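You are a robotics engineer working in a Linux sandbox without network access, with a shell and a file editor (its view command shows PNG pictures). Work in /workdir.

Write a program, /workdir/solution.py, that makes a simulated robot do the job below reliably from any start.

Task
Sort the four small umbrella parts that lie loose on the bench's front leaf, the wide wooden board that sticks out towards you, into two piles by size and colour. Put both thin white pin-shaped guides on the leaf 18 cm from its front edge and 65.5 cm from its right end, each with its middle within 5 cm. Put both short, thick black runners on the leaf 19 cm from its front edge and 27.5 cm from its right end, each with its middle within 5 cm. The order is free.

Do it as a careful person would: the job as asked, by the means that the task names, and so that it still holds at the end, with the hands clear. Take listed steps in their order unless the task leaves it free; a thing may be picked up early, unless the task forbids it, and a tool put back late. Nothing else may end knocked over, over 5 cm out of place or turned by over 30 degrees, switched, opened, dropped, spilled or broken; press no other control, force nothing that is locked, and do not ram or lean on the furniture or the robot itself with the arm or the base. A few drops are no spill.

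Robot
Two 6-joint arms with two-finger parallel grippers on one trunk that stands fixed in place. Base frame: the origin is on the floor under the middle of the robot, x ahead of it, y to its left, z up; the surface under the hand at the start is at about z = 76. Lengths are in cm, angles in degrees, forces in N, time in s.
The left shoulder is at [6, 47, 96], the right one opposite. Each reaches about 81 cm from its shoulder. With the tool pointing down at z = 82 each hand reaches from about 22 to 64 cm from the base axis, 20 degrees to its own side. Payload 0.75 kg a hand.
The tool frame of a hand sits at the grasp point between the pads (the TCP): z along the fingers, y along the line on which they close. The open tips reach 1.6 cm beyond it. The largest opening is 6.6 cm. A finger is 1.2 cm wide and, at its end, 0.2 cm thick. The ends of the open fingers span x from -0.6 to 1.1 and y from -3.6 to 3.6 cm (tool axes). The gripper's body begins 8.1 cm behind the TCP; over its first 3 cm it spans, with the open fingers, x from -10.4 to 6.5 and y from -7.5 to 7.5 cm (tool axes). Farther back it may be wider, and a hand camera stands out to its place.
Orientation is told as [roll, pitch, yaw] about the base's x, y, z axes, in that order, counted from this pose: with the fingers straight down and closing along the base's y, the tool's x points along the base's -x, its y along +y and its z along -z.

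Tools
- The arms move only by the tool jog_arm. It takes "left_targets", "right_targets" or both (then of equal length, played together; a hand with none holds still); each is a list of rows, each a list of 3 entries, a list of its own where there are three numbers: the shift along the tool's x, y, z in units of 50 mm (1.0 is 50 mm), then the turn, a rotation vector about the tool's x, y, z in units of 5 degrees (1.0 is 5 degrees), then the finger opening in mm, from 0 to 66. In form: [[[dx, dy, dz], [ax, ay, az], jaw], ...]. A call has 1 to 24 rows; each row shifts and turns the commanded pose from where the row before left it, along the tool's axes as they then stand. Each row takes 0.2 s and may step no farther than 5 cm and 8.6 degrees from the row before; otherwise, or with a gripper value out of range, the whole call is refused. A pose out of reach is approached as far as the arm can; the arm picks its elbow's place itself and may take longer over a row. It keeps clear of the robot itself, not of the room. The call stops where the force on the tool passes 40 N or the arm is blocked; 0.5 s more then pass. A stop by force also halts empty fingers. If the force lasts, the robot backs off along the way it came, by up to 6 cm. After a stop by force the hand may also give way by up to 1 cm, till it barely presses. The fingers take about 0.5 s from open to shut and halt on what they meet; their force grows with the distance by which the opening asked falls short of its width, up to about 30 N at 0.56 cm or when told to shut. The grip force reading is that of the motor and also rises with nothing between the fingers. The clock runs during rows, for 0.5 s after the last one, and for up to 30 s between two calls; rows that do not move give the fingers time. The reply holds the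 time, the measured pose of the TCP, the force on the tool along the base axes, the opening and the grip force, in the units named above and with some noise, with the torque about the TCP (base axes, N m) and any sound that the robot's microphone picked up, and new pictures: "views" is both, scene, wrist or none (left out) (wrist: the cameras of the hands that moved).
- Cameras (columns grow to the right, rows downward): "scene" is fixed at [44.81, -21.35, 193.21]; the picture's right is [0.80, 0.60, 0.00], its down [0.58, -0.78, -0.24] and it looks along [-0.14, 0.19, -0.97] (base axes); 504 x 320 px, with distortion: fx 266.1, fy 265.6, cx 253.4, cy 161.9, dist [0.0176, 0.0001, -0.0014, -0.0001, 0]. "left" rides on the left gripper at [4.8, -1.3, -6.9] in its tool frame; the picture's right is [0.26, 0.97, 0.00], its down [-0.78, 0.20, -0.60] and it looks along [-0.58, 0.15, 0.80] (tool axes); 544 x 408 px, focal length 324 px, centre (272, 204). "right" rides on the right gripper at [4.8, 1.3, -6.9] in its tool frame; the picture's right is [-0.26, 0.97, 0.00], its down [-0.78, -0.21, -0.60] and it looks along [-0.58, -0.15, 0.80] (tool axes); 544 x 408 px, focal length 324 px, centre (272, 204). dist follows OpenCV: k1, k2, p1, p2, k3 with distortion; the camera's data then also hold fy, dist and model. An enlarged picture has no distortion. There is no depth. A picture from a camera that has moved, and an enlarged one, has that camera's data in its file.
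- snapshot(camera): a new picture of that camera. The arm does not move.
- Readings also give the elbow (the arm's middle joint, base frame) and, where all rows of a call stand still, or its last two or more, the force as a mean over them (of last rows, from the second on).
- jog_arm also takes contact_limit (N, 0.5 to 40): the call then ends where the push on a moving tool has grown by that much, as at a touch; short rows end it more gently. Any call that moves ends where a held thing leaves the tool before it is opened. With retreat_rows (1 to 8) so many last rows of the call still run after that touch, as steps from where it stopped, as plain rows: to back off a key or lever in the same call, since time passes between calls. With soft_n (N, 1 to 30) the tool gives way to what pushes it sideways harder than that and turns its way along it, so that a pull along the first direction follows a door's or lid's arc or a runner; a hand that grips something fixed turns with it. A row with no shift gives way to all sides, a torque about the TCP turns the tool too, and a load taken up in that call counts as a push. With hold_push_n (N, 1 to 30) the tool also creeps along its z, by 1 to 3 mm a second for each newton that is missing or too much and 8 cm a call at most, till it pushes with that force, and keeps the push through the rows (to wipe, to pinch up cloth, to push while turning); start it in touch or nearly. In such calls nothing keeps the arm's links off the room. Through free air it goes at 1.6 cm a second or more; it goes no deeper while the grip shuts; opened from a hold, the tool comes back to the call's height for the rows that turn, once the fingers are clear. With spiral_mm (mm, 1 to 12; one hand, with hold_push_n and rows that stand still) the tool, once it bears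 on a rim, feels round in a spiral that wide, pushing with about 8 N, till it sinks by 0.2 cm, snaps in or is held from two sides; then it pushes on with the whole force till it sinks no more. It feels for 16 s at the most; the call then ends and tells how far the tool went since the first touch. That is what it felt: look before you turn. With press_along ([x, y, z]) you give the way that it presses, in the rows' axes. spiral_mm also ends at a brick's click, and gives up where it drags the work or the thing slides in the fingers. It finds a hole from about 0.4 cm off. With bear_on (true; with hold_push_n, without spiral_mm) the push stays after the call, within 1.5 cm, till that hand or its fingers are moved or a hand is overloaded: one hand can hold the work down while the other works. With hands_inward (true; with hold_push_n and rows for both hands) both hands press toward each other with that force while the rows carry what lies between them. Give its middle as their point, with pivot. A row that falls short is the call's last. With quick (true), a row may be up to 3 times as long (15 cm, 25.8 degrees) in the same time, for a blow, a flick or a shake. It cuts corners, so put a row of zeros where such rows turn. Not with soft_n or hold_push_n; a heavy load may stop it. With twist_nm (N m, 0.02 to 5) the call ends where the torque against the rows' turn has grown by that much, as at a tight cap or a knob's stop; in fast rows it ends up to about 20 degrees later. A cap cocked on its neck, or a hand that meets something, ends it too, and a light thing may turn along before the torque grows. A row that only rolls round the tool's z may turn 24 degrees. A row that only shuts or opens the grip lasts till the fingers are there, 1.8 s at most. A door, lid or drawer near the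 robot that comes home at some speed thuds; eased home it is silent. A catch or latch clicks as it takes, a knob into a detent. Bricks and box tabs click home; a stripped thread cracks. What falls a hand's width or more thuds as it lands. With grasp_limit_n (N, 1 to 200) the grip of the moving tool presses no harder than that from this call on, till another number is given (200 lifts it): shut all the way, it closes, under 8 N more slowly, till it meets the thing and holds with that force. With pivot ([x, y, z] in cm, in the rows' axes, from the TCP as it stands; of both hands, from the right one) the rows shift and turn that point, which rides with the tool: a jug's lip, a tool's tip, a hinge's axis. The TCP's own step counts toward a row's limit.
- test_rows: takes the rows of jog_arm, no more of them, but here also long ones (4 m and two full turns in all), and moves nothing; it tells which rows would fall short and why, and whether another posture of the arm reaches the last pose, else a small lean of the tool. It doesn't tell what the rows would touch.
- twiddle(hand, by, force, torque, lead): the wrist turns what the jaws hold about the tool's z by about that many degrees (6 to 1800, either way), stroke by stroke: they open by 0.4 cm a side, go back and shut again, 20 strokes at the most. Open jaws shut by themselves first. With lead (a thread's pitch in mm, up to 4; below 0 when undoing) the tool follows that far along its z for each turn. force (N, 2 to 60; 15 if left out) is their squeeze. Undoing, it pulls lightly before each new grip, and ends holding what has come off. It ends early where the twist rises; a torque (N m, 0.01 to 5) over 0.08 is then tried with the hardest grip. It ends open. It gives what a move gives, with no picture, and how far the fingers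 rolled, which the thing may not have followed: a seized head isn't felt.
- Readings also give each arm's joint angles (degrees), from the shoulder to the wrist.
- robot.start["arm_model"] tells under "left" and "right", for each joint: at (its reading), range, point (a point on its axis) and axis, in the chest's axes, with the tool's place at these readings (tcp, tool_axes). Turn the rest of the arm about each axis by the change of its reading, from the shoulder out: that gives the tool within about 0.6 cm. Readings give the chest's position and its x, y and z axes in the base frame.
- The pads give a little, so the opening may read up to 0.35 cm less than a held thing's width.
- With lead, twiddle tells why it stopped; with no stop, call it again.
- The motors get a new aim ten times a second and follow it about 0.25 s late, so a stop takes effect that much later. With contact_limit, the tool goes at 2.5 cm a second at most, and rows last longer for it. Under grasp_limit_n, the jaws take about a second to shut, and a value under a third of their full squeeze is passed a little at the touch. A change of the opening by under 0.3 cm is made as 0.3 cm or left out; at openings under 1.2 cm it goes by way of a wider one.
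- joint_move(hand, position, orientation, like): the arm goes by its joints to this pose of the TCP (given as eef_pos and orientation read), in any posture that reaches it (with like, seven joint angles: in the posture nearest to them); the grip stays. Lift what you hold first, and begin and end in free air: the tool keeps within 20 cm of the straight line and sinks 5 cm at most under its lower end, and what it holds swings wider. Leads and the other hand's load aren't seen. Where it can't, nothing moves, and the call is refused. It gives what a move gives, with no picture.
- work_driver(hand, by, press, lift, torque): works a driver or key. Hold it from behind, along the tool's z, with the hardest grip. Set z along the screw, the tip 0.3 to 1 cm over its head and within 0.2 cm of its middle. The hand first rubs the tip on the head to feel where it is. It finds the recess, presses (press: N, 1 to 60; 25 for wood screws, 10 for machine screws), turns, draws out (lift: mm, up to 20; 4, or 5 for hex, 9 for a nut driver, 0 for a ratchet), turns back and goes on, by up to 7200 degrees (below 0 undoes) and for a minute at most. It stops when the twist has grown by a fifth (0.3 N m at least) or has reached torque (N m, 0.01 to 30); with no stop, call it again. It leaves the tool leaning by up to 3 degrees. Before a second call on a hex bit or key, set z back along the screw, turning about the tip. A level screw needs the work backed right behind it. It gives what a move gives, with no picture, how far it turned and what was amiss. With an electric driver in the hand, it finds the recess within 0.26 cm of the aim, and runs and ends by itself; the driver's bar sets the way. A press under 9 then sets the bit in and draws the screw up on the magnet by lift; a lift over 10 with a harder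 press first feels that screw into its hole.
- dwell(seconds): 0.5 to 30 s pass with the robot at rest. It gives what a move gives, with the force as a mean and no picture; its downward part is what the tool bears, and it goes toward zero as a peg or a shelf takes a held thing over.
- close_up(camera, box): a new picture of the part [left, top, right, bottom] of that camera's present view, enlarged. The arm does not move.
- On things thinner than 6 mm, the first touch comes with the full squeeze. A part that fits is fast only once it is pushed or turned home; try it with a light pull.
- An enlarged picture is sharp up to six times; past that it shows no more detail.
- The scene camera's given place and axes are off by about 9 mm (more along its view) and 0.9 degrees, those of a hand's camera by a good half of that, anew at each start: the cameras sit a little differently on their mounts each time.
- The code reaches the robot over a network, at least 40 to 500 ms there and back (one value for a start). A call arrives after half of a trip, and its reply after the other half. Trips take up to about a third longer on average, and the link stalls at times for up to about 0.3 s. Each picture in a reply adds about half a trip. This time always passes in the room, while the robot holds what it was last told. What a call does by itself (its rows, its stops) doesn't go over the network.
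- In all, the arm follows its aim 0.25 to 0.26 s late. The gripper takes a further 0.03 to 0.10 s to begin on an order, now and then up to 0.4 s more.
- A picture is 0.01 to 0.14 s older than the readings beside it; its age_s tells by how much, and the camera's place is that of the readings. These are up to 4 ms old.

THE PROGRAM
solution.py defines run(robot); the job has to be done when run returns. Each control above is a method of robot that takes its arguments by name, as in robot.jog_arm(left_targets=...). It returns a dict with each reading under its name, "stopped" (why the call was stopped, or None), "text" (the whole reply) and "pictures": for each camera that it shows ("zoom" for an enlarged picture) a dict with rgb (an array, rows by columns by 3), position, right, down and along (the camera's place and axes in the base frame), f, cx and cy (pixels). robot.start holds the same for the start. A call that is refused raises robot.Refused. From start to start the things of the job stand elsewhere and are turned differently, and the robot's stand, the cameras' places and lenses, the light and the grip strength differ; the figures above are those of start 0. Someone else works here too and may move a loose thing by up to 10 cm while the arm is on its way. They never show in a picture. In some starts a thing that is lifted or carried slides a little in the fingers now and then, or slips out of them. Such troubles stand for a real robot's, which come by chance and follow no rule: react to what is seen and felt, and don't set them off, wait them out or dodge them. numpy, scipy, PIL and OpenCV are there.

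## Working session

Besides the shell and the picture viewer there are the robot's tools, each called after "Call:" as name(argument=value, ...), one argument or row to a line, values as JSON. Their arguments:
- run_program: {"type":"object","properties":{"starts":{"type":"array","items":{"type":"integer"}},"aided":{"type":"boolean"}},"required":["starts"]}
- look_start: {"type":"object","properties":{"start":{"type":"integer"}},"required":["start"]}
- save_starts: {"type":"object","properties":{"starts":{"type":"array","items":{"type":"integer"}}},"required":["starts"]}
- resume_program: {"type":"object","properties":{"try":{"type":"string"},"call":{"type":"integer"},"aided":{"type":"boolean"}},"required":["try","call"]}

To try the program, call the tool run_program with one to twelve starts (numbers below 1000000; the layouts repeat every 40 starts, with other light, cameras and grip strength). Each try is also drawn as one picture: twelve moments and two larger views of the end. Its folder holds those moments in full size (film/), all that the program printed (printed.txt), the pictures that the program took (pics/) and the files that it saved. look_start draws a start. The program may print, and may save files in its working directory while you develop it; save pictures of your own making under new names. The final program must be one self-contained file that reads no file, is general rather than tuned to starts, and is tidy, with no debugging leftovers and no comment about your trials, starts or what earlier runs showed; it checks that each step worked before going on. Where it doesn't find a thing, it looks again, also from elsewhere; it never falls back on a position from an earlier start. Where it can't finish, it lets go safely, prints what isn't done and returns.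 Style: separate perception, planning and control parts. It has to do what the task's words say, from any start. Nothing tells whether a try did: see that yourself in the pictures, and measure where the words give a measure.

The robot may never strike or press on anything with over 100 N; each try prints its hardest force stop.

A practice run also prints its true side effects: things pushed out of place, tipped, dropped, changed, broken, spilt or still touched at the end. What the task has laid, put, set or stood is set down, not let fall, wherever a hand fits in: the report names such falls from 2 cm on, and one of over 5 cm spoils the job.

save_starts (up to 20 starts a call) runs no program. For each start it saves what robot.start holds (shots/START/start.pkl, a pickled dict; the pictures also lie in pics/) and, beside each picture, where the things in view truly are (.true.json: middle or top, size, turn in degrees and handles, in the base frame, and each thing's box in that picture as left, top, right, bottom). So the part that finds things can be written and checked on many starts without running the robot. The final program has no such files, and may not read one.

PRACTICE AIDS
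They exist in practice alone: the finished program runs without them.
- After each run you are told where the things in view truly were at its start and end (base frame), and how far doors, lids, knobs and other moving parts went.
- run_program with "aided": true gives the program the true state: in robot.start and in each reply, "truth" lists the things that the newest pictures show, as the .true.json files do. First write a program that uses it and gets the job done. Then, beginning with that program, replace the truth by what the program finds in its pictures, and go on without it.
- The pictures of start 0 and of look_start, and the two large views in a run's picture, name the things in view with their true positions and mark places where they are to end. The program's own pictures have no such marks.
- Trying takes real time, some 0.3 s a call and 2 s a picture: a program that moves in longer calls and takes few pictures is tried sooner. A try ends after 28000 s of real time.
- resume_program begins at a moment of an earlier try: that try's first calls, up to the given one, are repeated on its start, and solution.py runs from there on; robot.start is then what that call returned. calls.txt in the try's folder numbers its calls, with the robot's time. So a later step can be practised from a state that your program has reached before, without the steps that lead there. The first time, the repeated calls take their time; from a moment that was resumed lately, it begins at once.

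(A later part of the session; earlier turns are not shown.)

View /workdir/dev/sc0.png

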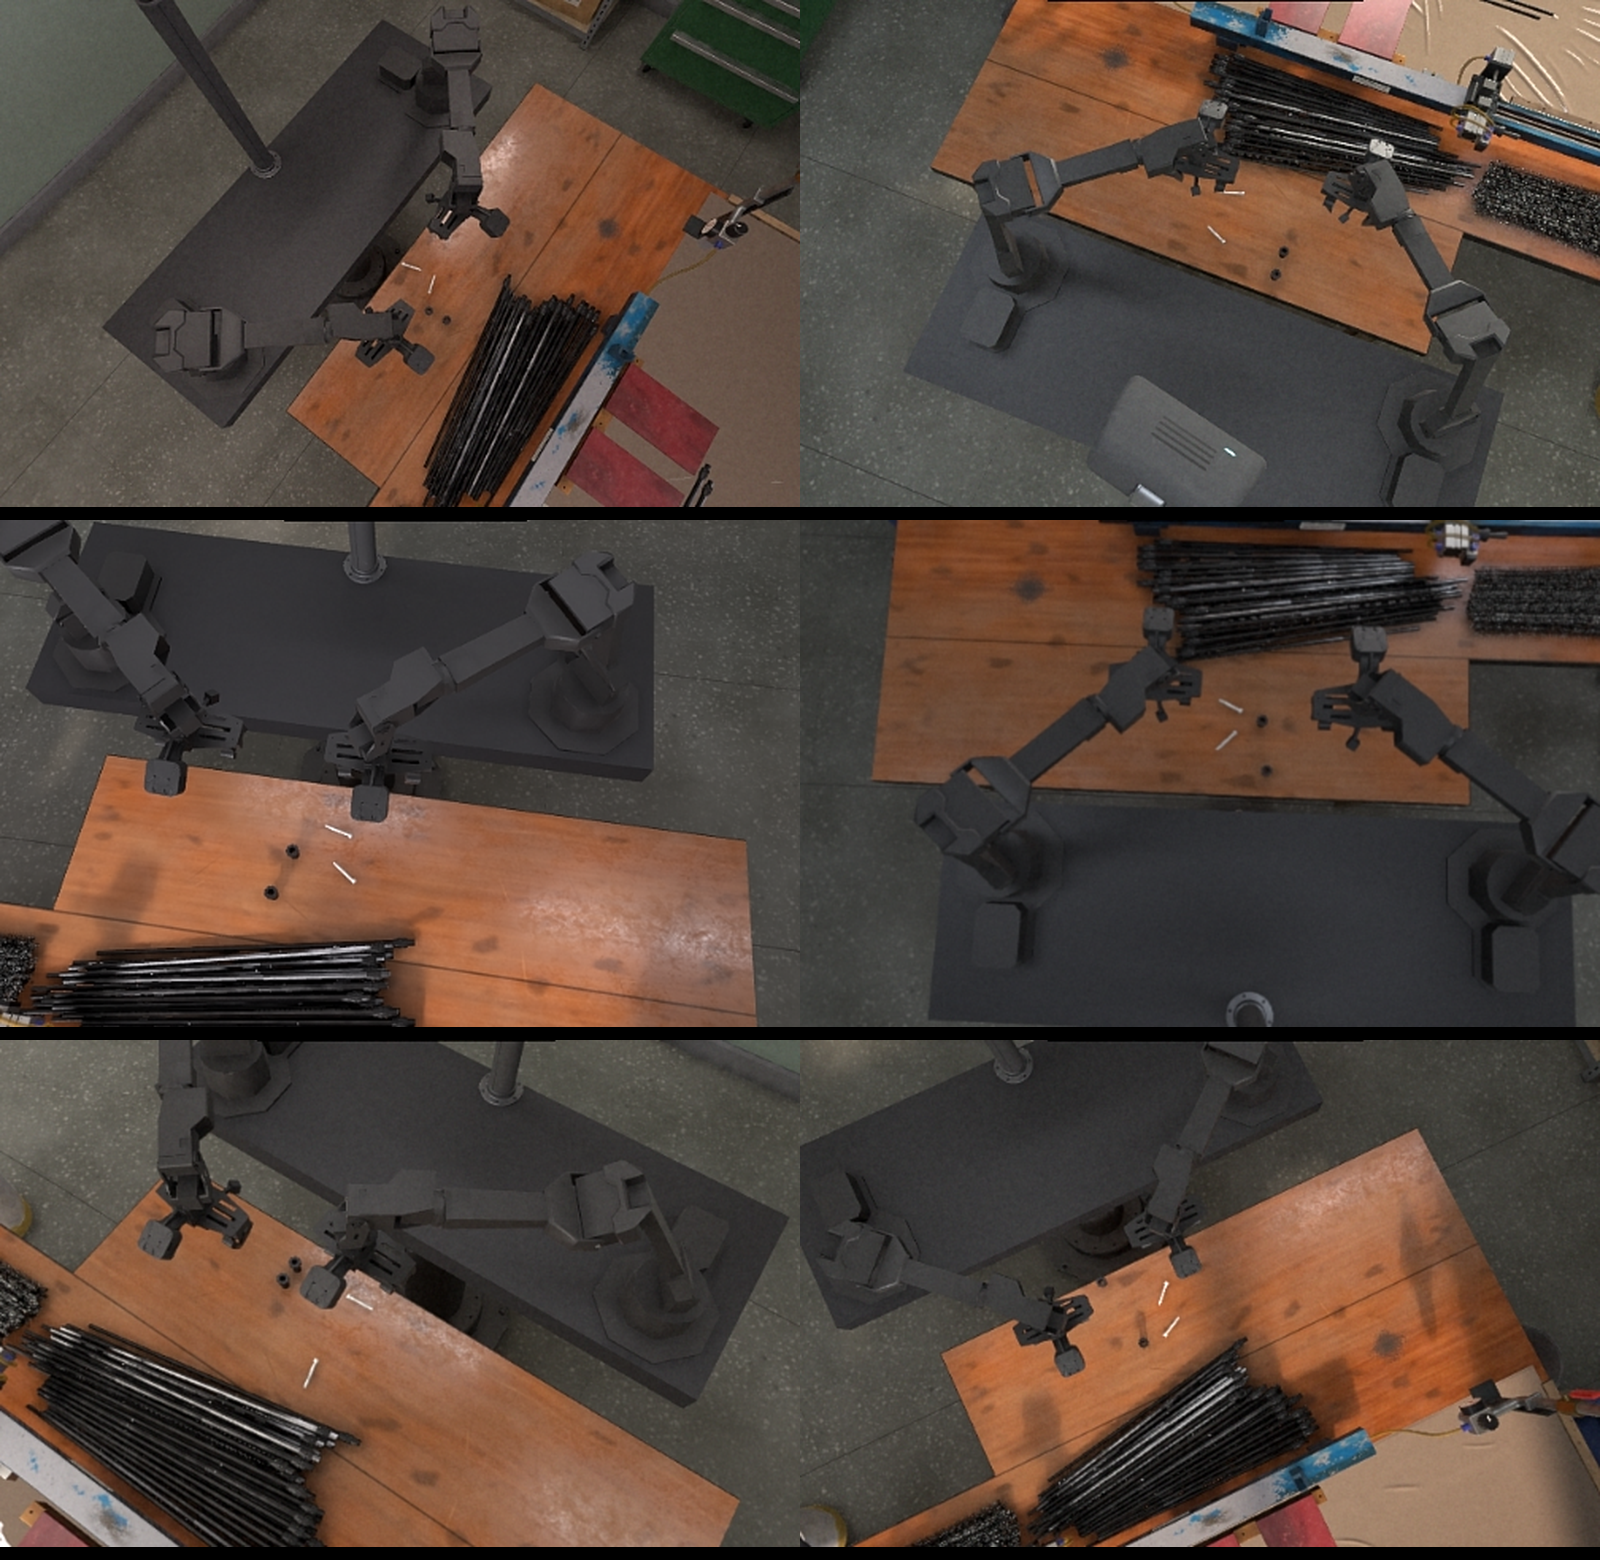

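```bash
cd /workdir; cat > dev/lib0.py <<'E'
import numpy as np, pickle, cv2
from scipy.spatial.transform import Rotation as Rot
R0=np.diag([-1.,1,-1])
def ori(rpy): return Rot.from_euler('xyz',rpy,degrees=True).as_matrix()@R0
LOG=[]
class Arm:
    def __init__(s,robot,side):
        s.robot=robot; s.side=side; s.upd(robot.start); s.cp=s.p.copy(); s.cR=s.R.copy(); s.jaw=66
    def upd(s,r):
        s.r=r; s.p=np.array(r[s.side+'_eef_pos']); s.R=ori(r[s.side+'_orientation']); s.F=np.array(r[s.side+'_force'])
    def go(s,p,R=None,jaw=None,step=2.5,turn=7,hold=0,tag='',**kw):
        p=np.array(p,float); R=s.cR if R is None else R
        if jaw is not None: s.jaw=jaw
        rv=Rot.from_matrix(s.cR.T@R).as_rotvec()
        n=int(max(1,np.ceil(np.linalg.norm(p-s.cp)/step),np.ceil(np.degrees(np.linalg.norm(rv))/turn)))
        rows=[];Rc=s.cR.copy()
        for i in range(n):
            rows.append([list(map(float,Rc.T@(p-s.cp)/n/5)),list(map(float,np.degrees(rv)/n/5)),float(s.jaw)])
            Rc=Rc@Rot.from_rotvec(rv/n).as_matrix()
        rows+=[[[0,0,0],[0,0,0],float(s.jaw)]]*hold
        r=s.robot.jog_arm(**{s.side+'_targets':rows},**kw)
        s.cp=p; s.cR=R; s.upd(r)
        print(tag,s.side,'t',r['time_s'],'cmd',p.round(2),'err',(s.p-p).round(2),'rot',np.degrees(Rot.from_matrix(s.R@R.T).as_rotvec()).round(1),'F',s.F,'op',r[s.side+'_opening'],r[s.side+'_finger_force'],r['stopped'])
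        LOG.append((tag,s.side,r))
        return r
def proj(pic,P):
    d=np.array(P,float)-pic['position']; z=d@pic['along']
    return np.array([pic['cx']+pic['f']*(d@pic['right'])/z,pic['cy']+pic.get('fy',pic['f'])*(d@pic['down'])/z])
def save(): pickle.dump(LOG,open('log.pkl','wb'))
E
cat > dev/e1.py <<'E'
def run(robot):
    T=robot.start['truth']
    print(type(T), T if len(str(T))<1500 else str(T)[:1500])
    L=Arm(robot,'left'); Rr=Arm(robot,'right')
    LOG.append(('start','',robot.start))
    r=L.go([30,35,100],R0,tag='park'); print(r['text'])
    Rr.go([22,-30,100],R0,tag='park')
    r=robot.snapshot(camera='scene'); LOG.append(('scene','',r)); print(r.keys())
    c=proj(r['pictures']['scene'],[39,-2,76])
    r=robot.close_up(camera='scene',box=[int(c[0]-42),int(c[1]-30),int(c[0]+42),int(c[1]+30)]); LOG.append(('zoom','',r)); print(r['text'],{k:(v if k!='rgb' else v.shape) for k,v in r['pictures']['zoom'].items()})
    Ry=ori([0,0,-71])
    for z in (90,85,82,80):
        L.go([37.7,0.9,z],Ry,jaw=30,tag='hover',views='wrist')
    for i in range(3): L.go(L.cp,tag='still')
    for i in range(14):
        L.go(L.cp-[0,0,0.25],tag='down')
    r=L.go(L.cp,tag='low',views='wrist',hold=2)
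    L.go(L.cp+[0,0,0.5],tag='up')
    L.go(L.cp,jaw=0,tag='shut',views='wrist',hold=2)
    L.go(L.cp+[0,0,4],tag='lift',views='wrist')
    save()
E
cat dev/lib0.py dev/e1.py > solution.py
```

```text
(no output)
```

Call:
run_program(
  starts=[0],
  aided=true,
)

```text
start 0: the program ran to its end; ended at 35 s after 29 calls; force stops 0; side effects: guide is still touched; picture: runs/003_start0/film.png
truly, at the start (base frame, cm): white spring guide middle [37.7, 0.9, 76.4], turned 109.0 degrees; bench front leaf top [40.0, 13.0, 76.0], turned -90.0 degrees; black runner middle [46.9, -5.3, 77.6], turned -142.0 degrees; white spring guide middle [30.0, 1.6, 76.4], turned 17.0 degrees; black runner middle [41.5, -6.2, 77.6], turned 179.0 degrees; umbrella shaft middle [61.1, -15.0, 77.8], turned -78.0 degrees; umbrella shaft middle [58.9, -11.5, 76.7], turned -80.0 degrees; umbrella shaft middle [61.4, -15.0, 76.7], turned -81.0 degrees; umbrella shaft middle [62.9, -16.2, 77.9], turned -80.0 degrees; umbrella shaft middle [63.8, -18.7, 76.7], turned -80.0 degrees; umbrella shaft middle [64.7, -15.0, 78.7], turned -81.0 degrees; umbrella shaft middle [64.3, -15.8, 77.5], turned -80.0 degrees; umbrella shaft middle [66.4, -20.1, 77.9], turned -81.0 degrees; umbrella shaft middle [66.7, -15.2, 79.1], turned -80.0 degrees; umbrella shaft middle [65.4, -16.4, 76.7], turned -80.0 degrees; umbrella shaft middle [67.2, -16.7, 77.8], turned -81.0 degrees
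truly, at the end (base frame, cm): white spring guide middle [37.1, 1.7, 77.8], turned 115.0 degrees; bench front leaf top [40.0, 13.0, 76.0], turned -90.0 degrees; black runner middle [46.9, -5.3, 77.6], turned -142.0 degrees; white spring guide middle [30.0, 1.6, 76.4], turned 17.0 degrees; black runner middle [41.5, -6.2, 77.6], turned 179.0 degrees; umbrella shaft middle [58.9, -11.5, 76.7], turned -80.0 degrees; umbrella shaft middle [61.1, -15.0, 77.8], turned -78.0 degrees; umbrella shaft middle [61.4, -15.0, 76.7], turned -81.0 degrees; umbrella shaft middle [62.9, -16.2, 77.9], turned -80.0 degrees; umbrella shaft middle [64.3, -15.8, 77.5], turned -80.0 degrees; umbrella shaft middle [64.7, -15.0, 78.7], turned -81.0 degrees; umbrella shaft middle [63.8, -18.7, 76.7], turned -80.0 degrees; umbrella shaft middle [65.4, -16.4, 76.7], turned -80.0 degrees; umbrella shaft middle [66.7, -15.2, 79.1], turned -80.0 degrees; umbrella shaft middle [67.2, -16.7, 77.8], turned -81.0 degrees; umbrella shaft middle [66.4, -20.1, 77.9], turned -81.0 degrees
3 cmd [37.7  0.9 80. ] err [ 0.39 -0.18  0.84] rot [-0.5 -0.4  0.2] F [ 3.  -3.9  5.9] op 2.99 0.0 None
still left t 15.3 cmd [37.7  0.9 80. ] err [ 0.39 -0.18  0.84] rot [-0.5 -0.4  0.2] F [ 2.4 -4.6  5. ] op 2.99 0.1 None
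still left t 16.2 cmd [37.7  0.9 80. ] err [ 0.39 -0.18  0.84] rot [-0.5 -0.4  0.2] F [ 2.1 -4.5  5. ] op 2.99 0.1 None
down left t 17.1 cmd [37.7   0.9  79.75] err [ 0.35 -0.11  0.75] rot [-0.4 -0.3  0.2] F [-3.1  3.4  4.6] op 2.99 0.1 None
down left t 18.1 cmd [37.7  0.9 79.5] err [ 0.36 -0.11  0.76] rot [-0.3 -0.2  0.2] F [-1.3  2.1  4.8] op 2.99 0.1 None
down left t 19.0 cmd [37.7   0.9  79.25] err [ 0.34 -0.17  0.84] rot [-0.6 -0.4  0.2] F [ 3.  -3.4  5.4] op 2.99 0.2 None
down left t 20.0 cmd [37.7  0.9 79. ] err [ 0.31 -0.15  0.82] rot [-0.5 -0.3  0.2] F [0.5 0.1 6.3] op 2.99 0.1 None
down left t 20.9 cmd [37.7   0.9  78.75] err [ 0.34 -0.21  0.81] rot [-0.5 -0.4  0.2] F [ 2.1 -2.1  5.3] op 2.99 0.0 None
down left t 21.9 cmd [37.7  0.9 78.5] err [ 0.33 -0.21  0.8 ] rot [-0.5 -0.4  0.2] F [ 2.2 -1.9  5.7] op 2.99 0.0 None
down left t 22.9 cmd [37.7   0.9  78.25] err [ 0.31 -0.17  0.79] rot [-0.5 -0.3  0.2] F [ 3.  -5.1  5.3] op 2.99 0.0 None
down left t 23.8 cmd [37.7  0.9 78. ] err [ 0.29 -0.15  0.77] rot [-0.5 -0.4  0.2] F [ 3.8 -3.8  5.5] op 2.99 0.1 None
down left t 24.8 cmd [37.7   0.9  77.75] err [ 0.3  -0.16  0.8 ] rot [-0.5 -0.3  0.2] F [ 0.3 -1.6  5.2] op 2.99 0.0 None
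down left t 25.7 cmd [37.7  0.9 77.5] err [ 0.34 -0.2   0.86] rot [-0.6 -0.4  0.2] F [ 3.  -3.9  5.9] op 2.99 0.2 None
down left t 26.7 cmd [37.7   0.9  77.25] err [ 0.3  -0.14  0.78] rot [-0.5 -0.4  0.2] F [ 3.1 -3.2  6.1] op 2.99 0.0 None
down left t 27.6 cmd [37.7  0.9 77. ] err [ 0.27 -0.13  0.82] rot [-0.5 -0.4  0.2] F [ 0.9 -2.6  5.7] op 2.99 0.1 None
down left t 28.6 cmd [37.7   0.9  76.75] err [ 0.31 -0.16  0.85] rot [-0.5 -0.4  0.2] F [ 2.6 -4.   4.9] op 2.99 0.1 None
down left t 29.5 cmd [37.7  0.9 76.5] err [ 0.3  -0.14  0.97] rot [-0.5 -0.4  0.2] F [ 0.6 -0.6  6.8] op 2.99 0.1 None
low left t 30.9 cmd [37.7  0.9 76.5] err [ 0.3  -0.14  0.97] rot [-0.5 -0.4  0.2] F [ 1.1 -0.5  7.5] op 2.99 0.0 None
up left t 31.9 cmd [37.7  0.9 77. ] err [ 0.3  -0.14  0.47] rot [-0.5 -0.4  0.2] F [ 2.3 -1.6  4.5] op 2.99 0.1 None
shut left t 33.5 cmd [37.7  0.9 77. ] err [ 0.31 -0.1   0.47] rot [-0.4 -0.4  0.2] F [-1.   3.7  2.4] op 0.37 30.2 None
lift left t 34.7 cmd [37.7  0.9 81. ] err [-0.25  0.63 -2.22] rot [1.9 1.3 0.2] F [ 0.1  0.  -8.5] op 0.37 29.9 None
```

```bash
cd /workdir; ls -R runs/003_start0; head -c 7000 runs/003_start0/printed.txt; cat runs/003_start0/calls.txt | cut -c1-200 | head
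```

```text
runs/003_start0:
calls.txt
film
film.png
log.pkl
pics
printed.txt
solution.py

runs/003_start0/film:
00_0s.png
01_5s.png
02_5s.png
03_5s.png
04_11s.png
05_16s.png
06_16s.png
07_22s.png
08_28s.png
09_33s.png
10_33s.png
11_35s.png

runs/003_start0/pics:
000_left.json
000_left.png
000_right.json
000_right.png
000_scene.json
000_scene.png
004_scene.json
004_scene.png
005_zoom.json
005_zoom.png
006_left.json
006_left.png
007_left.json
007_left.png
009_left.json
009_left.png
010_left.json
010_left.png
031_left.json
031_left.png
033_left.json
033_left.png
035_left.json
035_left.png
<class 'list'> [{'name': 'white spring guide', 'centre': [37.7, 0.9, 76.4], 'size': [5.6, 0.8, 0.8], 'yaw': 109.0, 'tilt': 0, 'foot_top_z': [76.0, 76.8]}, {'name': 'bench front leaf', 'top': [40.0, 13.0, 76.0], 'size': [116.0, 25.0], 'yaw': -90.0}, {'name': 'black runner', 'centre': [46.9, -5.3, 77.6], 'size': [2.1, 2.0, 3.2], 'yaw': -142.0, 'tilt': 0, 'foot_top_z': [76.0, 79.2]}, {'name': 'white spring guide', 'centre': [30.0, 1.6, 76.4], 'size': [5.6, 0.8, 0.8], 'yaw': 17.0, 'tilt': 0, 'foot_top_z': [76.0, 76.8]}, {'name': 'black runner', 'centre': [41.5, -6.2, 77.6], 'size': [2.1, 2.0, 3.2], 'yaw': 179.0, 'tilt': 0, 'foot_top_z': [76.0, 79.2]}, {'name': 'umbrella shaft', 'centre': [61.1, -15.0, 77.8], 'size': [56.0, 1.8, 1.8], 'yaw': -78.0, 'tilt': 123, 'foot_top_z': [76.2, 79.3]}, {'name': 'umbrella shaft', 'centre': [58.9, -11.5, 76.7], 'size': [56.0, 1.8, 1.8], 'yaw': -80.0, 'tilt': 23, 'foot_top_z': [75.3, 78.1]}, {'name': 'umbrella shaft', 'centre': [61.4, -15.0, 76.7], 'size': [56.0, 1.8, 1.8], 'yaw': -81.0, 'tilt': 123, 'foot_top_z': [75.2, 78.2]}, {'name': 'umbrella shaft', 'centre': [62.9, -16.2, 77.9], 'size': [56.0, 1.8, 1.8], 'yaw': -80.0, 'tilt': 78, 'foot_top_z': [76.3,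 79.4]}, {'name': 'umbrella shaft', 'centre': [63.8, -18.7, 76.7], 'size': [56.0, 1.8, 1.8], 'yaw': -80.0, 'tilt': 48, 'foot_top_z': [75.2, 78.2]}, {'name': 'umbrella shaft', 'centre': [64.7, -15.0, 78.7], 'size': [56.0, 1.8, 1.8], 'yaw': -81.0, 'tilt': 9, 'foot_top_z': [76.3, 81.2]}, {'name': 'umbrella shaft
park left t 2.9 cmd [ 30.  35. 100.] err [ 0.11 -0.25 -0.16] rot [-0.   0.5  0.1] F [12.3 -6.3  3.7] op 6.6 0.1 None
time_s: 2.9
left_eef_pos: [30.11, 34.75, 99.84]
left_orientation: [0.0, 0.5, 0.1]
left_force: [12.3, -6.3, 3.7]
left_moment: [0.25, 0.34, -0.02]
left_opening: 6.6
left_finger_force: 0.1
left_joint angles: [26.7, -15.0, 0.0, 117.9, 0.3, 77.6, 26.7]
left_elbow: [4.2, 47.9, 126.51]
right_eef_pos: [37.16, -19.01, 97.32]
right_orientation: [-0.6, 0.6, 0.1]
right_force: [-1.3, -1.9, -2.1]
right_moment: [0.31, -0.2, -0.02]
right_opening: 6.6
right_finger_force: 0.1
right_joint angles: [41.9, 13.7, 0.0, 88.7, 0.0, 78.5, 41.8]
right_elbow: [15.6, -38.4, 123.71]
left joints allow a turn about the tool's z of: [200.0, -140.0]
chest position: [0.01, -0.01, 96.01]
chest axes: [[1.0, 0.0, 0.0], [0.0, 1.0, 0.0], [0.0, 0.0, 1.0]]
park right t 5.2 cmd [ 22. -30. 100.] err [ 0.27  0.27 -0.1 ] rot [ 0.1 -0.1  0.1] F [9.3 8.4 2.3] op 6.6 0.0 None
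dict_keys(['stopped', 'text', 'taken', 'truth', 'pictures'])
5.30 times; it has an f, cx and cy of its own {'position': array([ 44.81, -21.35, 193.21]), 'right': array([0.8023, 0.5969, 0.    ]), 'down': array([ 0.5795, -0.7788, -0.2401]), 'along': array([-0.1433,  0.1926, -0.9708]), 'f': 1410.6, 'cx': 174.7, 'cy': 47.3, 'age_s': 0.086, 'rgb': (319, 504, 3)}
hover left t 9.7 cmd [37.7  0.9 90. ] err [0.18 0.15 0.43] rot [-0.3 -0.2  0.3] F [-15.7  23.7  -4.1] op 2.99 0.0 None
hover left t 11.0 cmd [37.7  0.9 85. ] err [ 0.37 -0.07  0.99] rot [-0.5 -0.3  0.3] F [ 2.9 -3.4  4.8] op 2.99 0.1 None
hover left t 12.2 cmd [37.7  0.9 82. ] err [ 0.39 -0.12  0.87] rot [-0.5 -0.4  0.3] F [ 2.3 -3.8  5.5] op 2.99 0.0 None
hover left t 13.3 cmd [37.7  0.9 80. ] err [ 0.38 -0.17  0.87] rot [-0.5 -0.4  0.2] F [ 4.3 -3.9  5.4] op 2.99 0.0 None
still left t 14.3 cmd [37.7  0.9 80. ] err [ 0.39 -0.18  0.84] rot [-0.5 -0.4  0.2] F [ 3.  -3.9  5.9] op 2.99 0.0 None
still left t 15.3 cmd [37.7  0.9 80. ] err [ 0.39 -0.18  0.84] rot [-0.5 -0.4  0.2] F [ 2.4 -4.6  5. ] op 2.99 0.1 None
still left t 16.2 cmd [37.7  0.9 80. ] err [ 0.39 -0.18  0.84] rot [-0.5 -0.4  0.2] F [ 2.1 -4.5  5. ] op 2.99 0.1 None
down left t 17.1 cmd [37.7   0.9  79.75] err [ 0.35 -0.11  0.75] rot [-0.4 -0.3  0.2] F [-3.1  3.4  4.6] op 2.99 0.1 None
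down left t 18.1 cmd [37.7  0.9 79.5] err [ 0.36 -0.11  0.76] rot [-0.3 -0.2  0.2] F [-1.3  2.1  4.8] op 2.99 0.1 None
down left t 19.0 cmd [37.7   0.9  79.25] err [ 0.34 -0.17  0.84] rot [-0.6 -0.4  0.2] F [ 3.  -3.4  5.4] op 2.99 0.2 None
down left t 20.0 cmd [37.7  0.9 79. ] err [ 0.31 -0.15  0.82] rot [-0.5 -0.3  0.2] F [0.5 0.1 6.3] op 2.99 0.1 None
down left t 20.9 cmd [37.7   0.9  78.75] err [ 0.34 -0.21  0.81] rot [-0.5 -0.4  0.2] F [ 2.1 -2.1  5.3] op 2.99 0.0 None
down left t 21.9 cmd [37.7  0.9 78.5] err [ 0.33 -0.21  0.8 ] rot [-0.5 -0.4  0.2] F [ 2.2 -1.9  5.7] op 2.99 0.0 None
down left t 22.9 cmd [37.7   0.9  78.25] err [ 0.31 -0.17  0.79] rot [-0.5 -0.3  0.2] F [ 3.  -5.1  5.3] op 2.99 0.0 None
down left t 23.8 cmd [37.7  0.9 78. ] err [ 0.29 -0.15  0.77] rot [-0.5 -0.4  0.2] F [ 3.8 -3.8  5.5] op 2.99 0.1 None
down left t 24.8 cmd [37.7   0.9  77.75] err [ 0.3  -0.16  0.8 ] rot [-0.5 -0.3  0.2] F [ 0.3 -1.6  5.2] op 2.99 0.0 None
down left t 25.7 cmd [37.7  0.9 77.5] err [ 0.34 -0.2   0.86] rot [-0.6 -0.4  0.2] F [ 3.  -3.9  5.9] op 2.99 0.2 None
down left t 26.7 cmd [37.7   0.9  77.25] err [ 0.3  -0.14  0.78] rot [-0.5 -0.4  0.2] F [ 3.1 -3.2  6.1] op 2.99 0.0 None
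down left t 27.6 cmd [37.7  0.9 77. ] err [ 0.27 -0.13  0.82] rot [-0.5 -0.4  0.2] F [ 0.9 -2.6  5.7] op 2.99 0.1 None
down left t 28.6 cmd [37.7   0.9  76.75] err [ 0.31 -0.16  0.85] rot [-0.5 -0.4  0.2] F [ 2.6 -4.   4.9] op 2.99 0.1 None
down left t 29.5 cmd [37.7  0.9 76.5] err [ 0.3  -0.14  0.97] rot [-0.5 -0.4  0.2] F [ 0.6 -0.6  6.8] op 2.99 0.1 None
low left t 30.9 cmd [37.7  0.9 76.5] err [ 0.3  -0.14  0.97] rot [-0.5 -0.4  0.2] F [ 1.1 -0.5  7.5] op 2.99 0.0 None
up left t 31.9 cmd [37.7  0.9 77. ] err [ 0.3  -0.14  0.47] rot [-0.5 -0.4  0.2] F [ 2.3 -1.6  4.5] op 2.99 0.1 None
shut left t 33.5 cmd [37.7  0.9 77. ] err [ 0.31 -0.1   0.47] rot [-0.4 -0.4  0.2] F [-1.   3.7  2.4] op 0.37 30.2 None
lift left t 34.7 cmd [37.7  0.9 81. ] err [-0.25  0.63 -2.22] rot [1.9 1.3 0.2] F [ 0.1  0.  -8.5] op 0.37 29.9 None
1 2.9 s jog_arm
2 5.2 s jog_arm
3 5.4 s snapshot
4 5.8 s close_up
5 9.7 s jog_arm
6 11.0 s jog_arm
7 12.2 s jog_arm
8 13.3 s jog_arm
9 14.3 s jog_arm
10 15.3 s jog_arm
```

View /workdir/runs/003_start0/film.png

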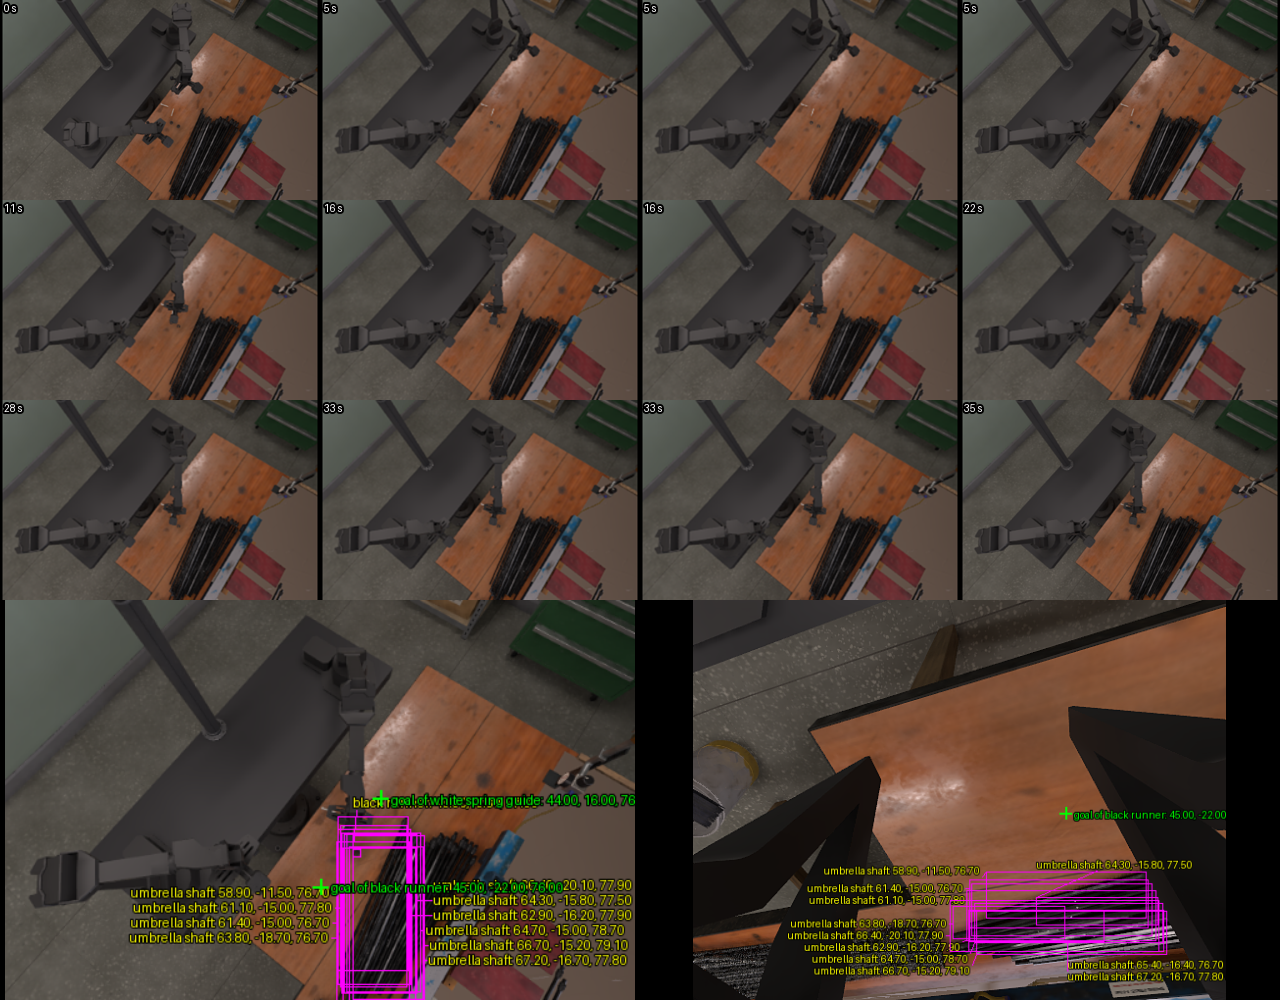

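```bash
cd /workdir; cat > dev/mont.py <<'E'
import sys
from PIL import Image, ImageDraw
out=sys.argv[1]; cols=int(sys.argv[2]); sc=float(sys.argv[3]); fs=sys.argv[4:]
w,h=int(544*sc),int(408*sc)
W=Image.new('RGB',(cols*w,((len(fs)+cols-1)//cols)*h))
for i,f in enumerate(fs):
    im=Image.open(f).convert('RGB'); k=min(w/im.width,h/im.height); im=im.resize((int(im.width*k),int(im.height*k)),Image.LANCZOS)
    ImageDraw.Draw(im).text((2,2),f.replace('runs/','').replace('pics/','')[-34:],fill=(255,255,0))
    W.paste(im,((i%cols)*w,(i//cols)*h))
W.save(out)
E
P=runs/003_start0/pics; python3 dev/mont.py dev/m.png 3 1 $P/005_zoom.png $P/00[679]_left.png $P/0[13]*_left.png
```

```text
(no output)
```

View /workdir/dev/m.png

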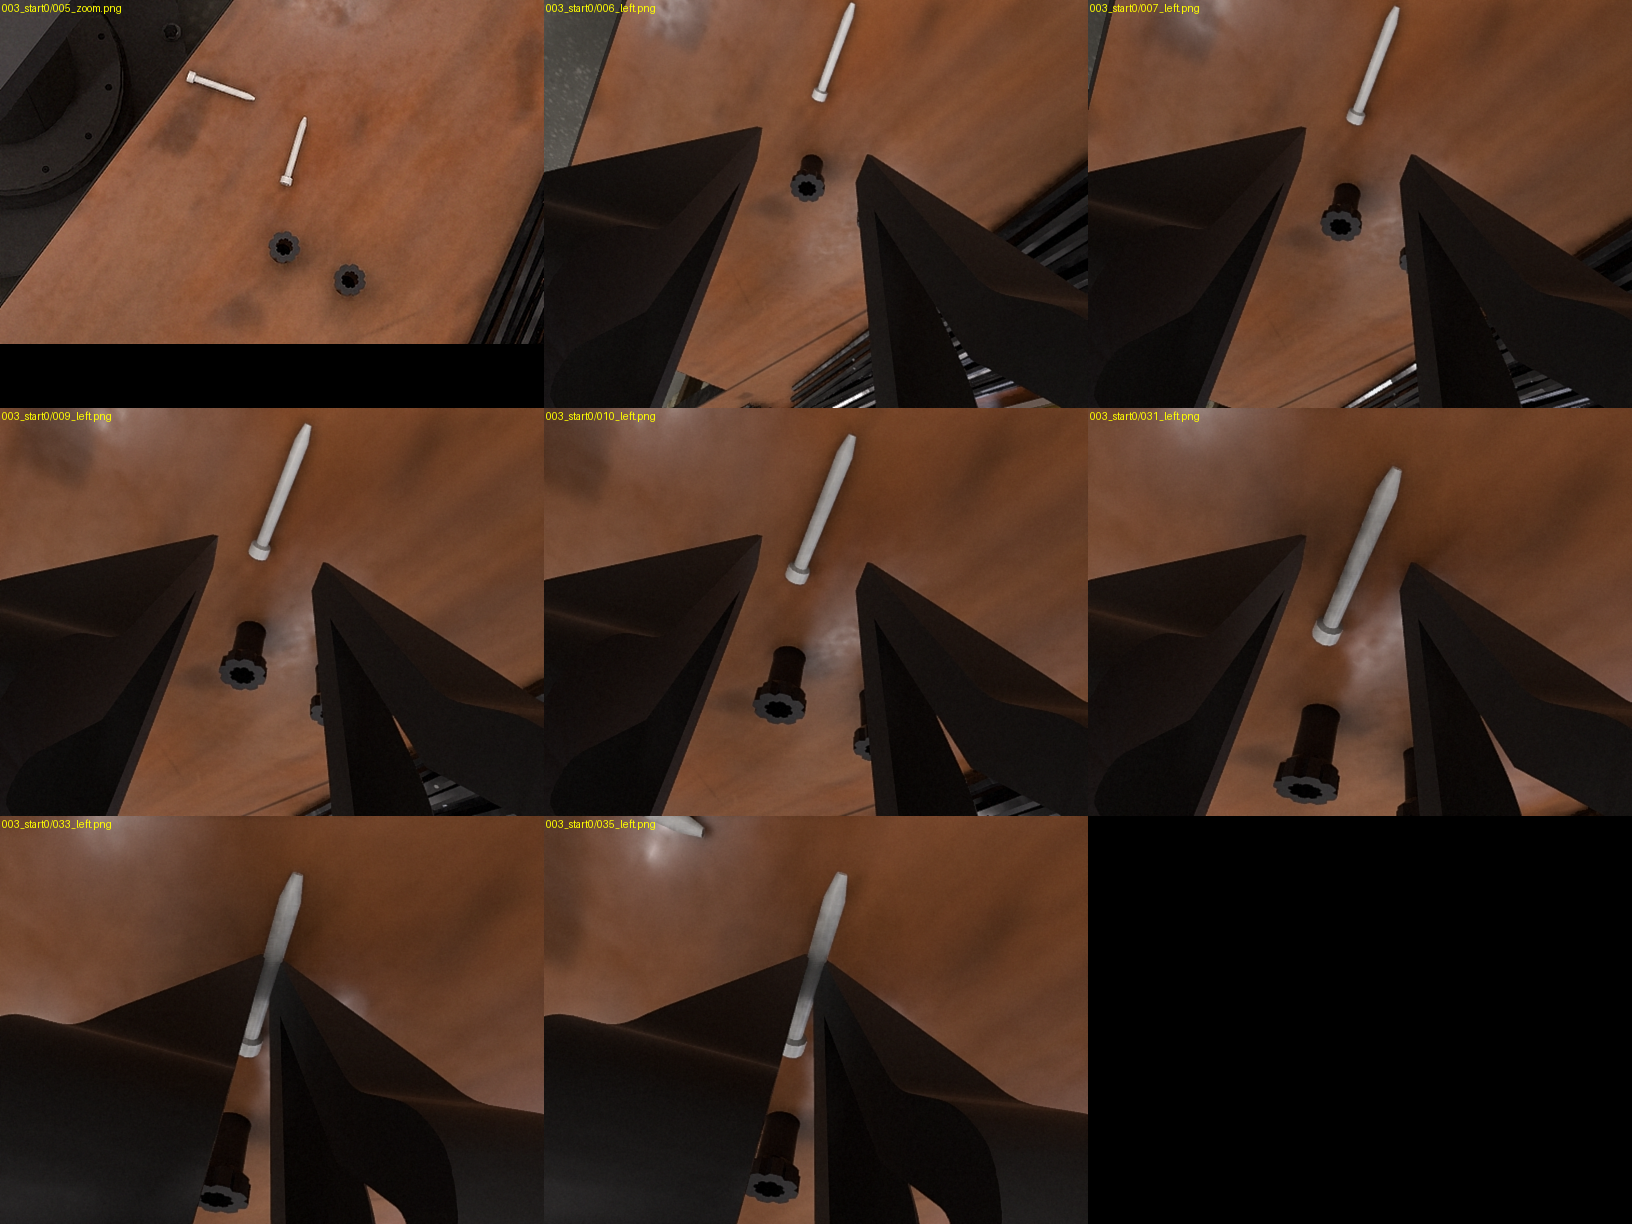

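```bash
cd /workdir; cat > dev/e2.py <<'E'
def run(robot):
    rng=np.random.default_rng(1)
    D=[]
    arms={s:Arm(robot,s) for s in('left','right')}
    arms['left'].go([30,35,100],R0); arms['right'].go([30,-35,100],R0)
    for side,sg in(('left',1),('right',-1)):
        A=arms[side]
        def go(p,R=None,**k):
            r=A.go(p,R,**k); D.append((side,A.cp.copy(),A.cR.copy(),A.p.copy(),A.R.copy(),r[side+'_joint angles'],A.F,r['stopped'],k.get('tag')))
        for k in range(4):
            c=np.array([rng.uniform(28,44),sg*rng.uniform(5,20),84]); R=ori([0,0,rng.uniform(-80,80)-sg*30])
            go(c+[0,0,6],R,tag='far'); go(c,tag='down'); go(c,tag='still')
            for ax in range(3):
                for d in (1,1,1,1,-1,-1,-1,-1):
                    e=np.zeros(3); e[ax]=d*(1.2 if ax==2 else 0.7); go(A.cp+e,tag='xyz'[ax]+'+-'[d<0])
        A.go([30,sg*35,100],R0)
    pickle.dump((robot.start['arm_model'],D),open('D.pkl','wb'))
E
cat dev/lib0.py dev/e2.py > solution.py
```

```text
(no output)
```

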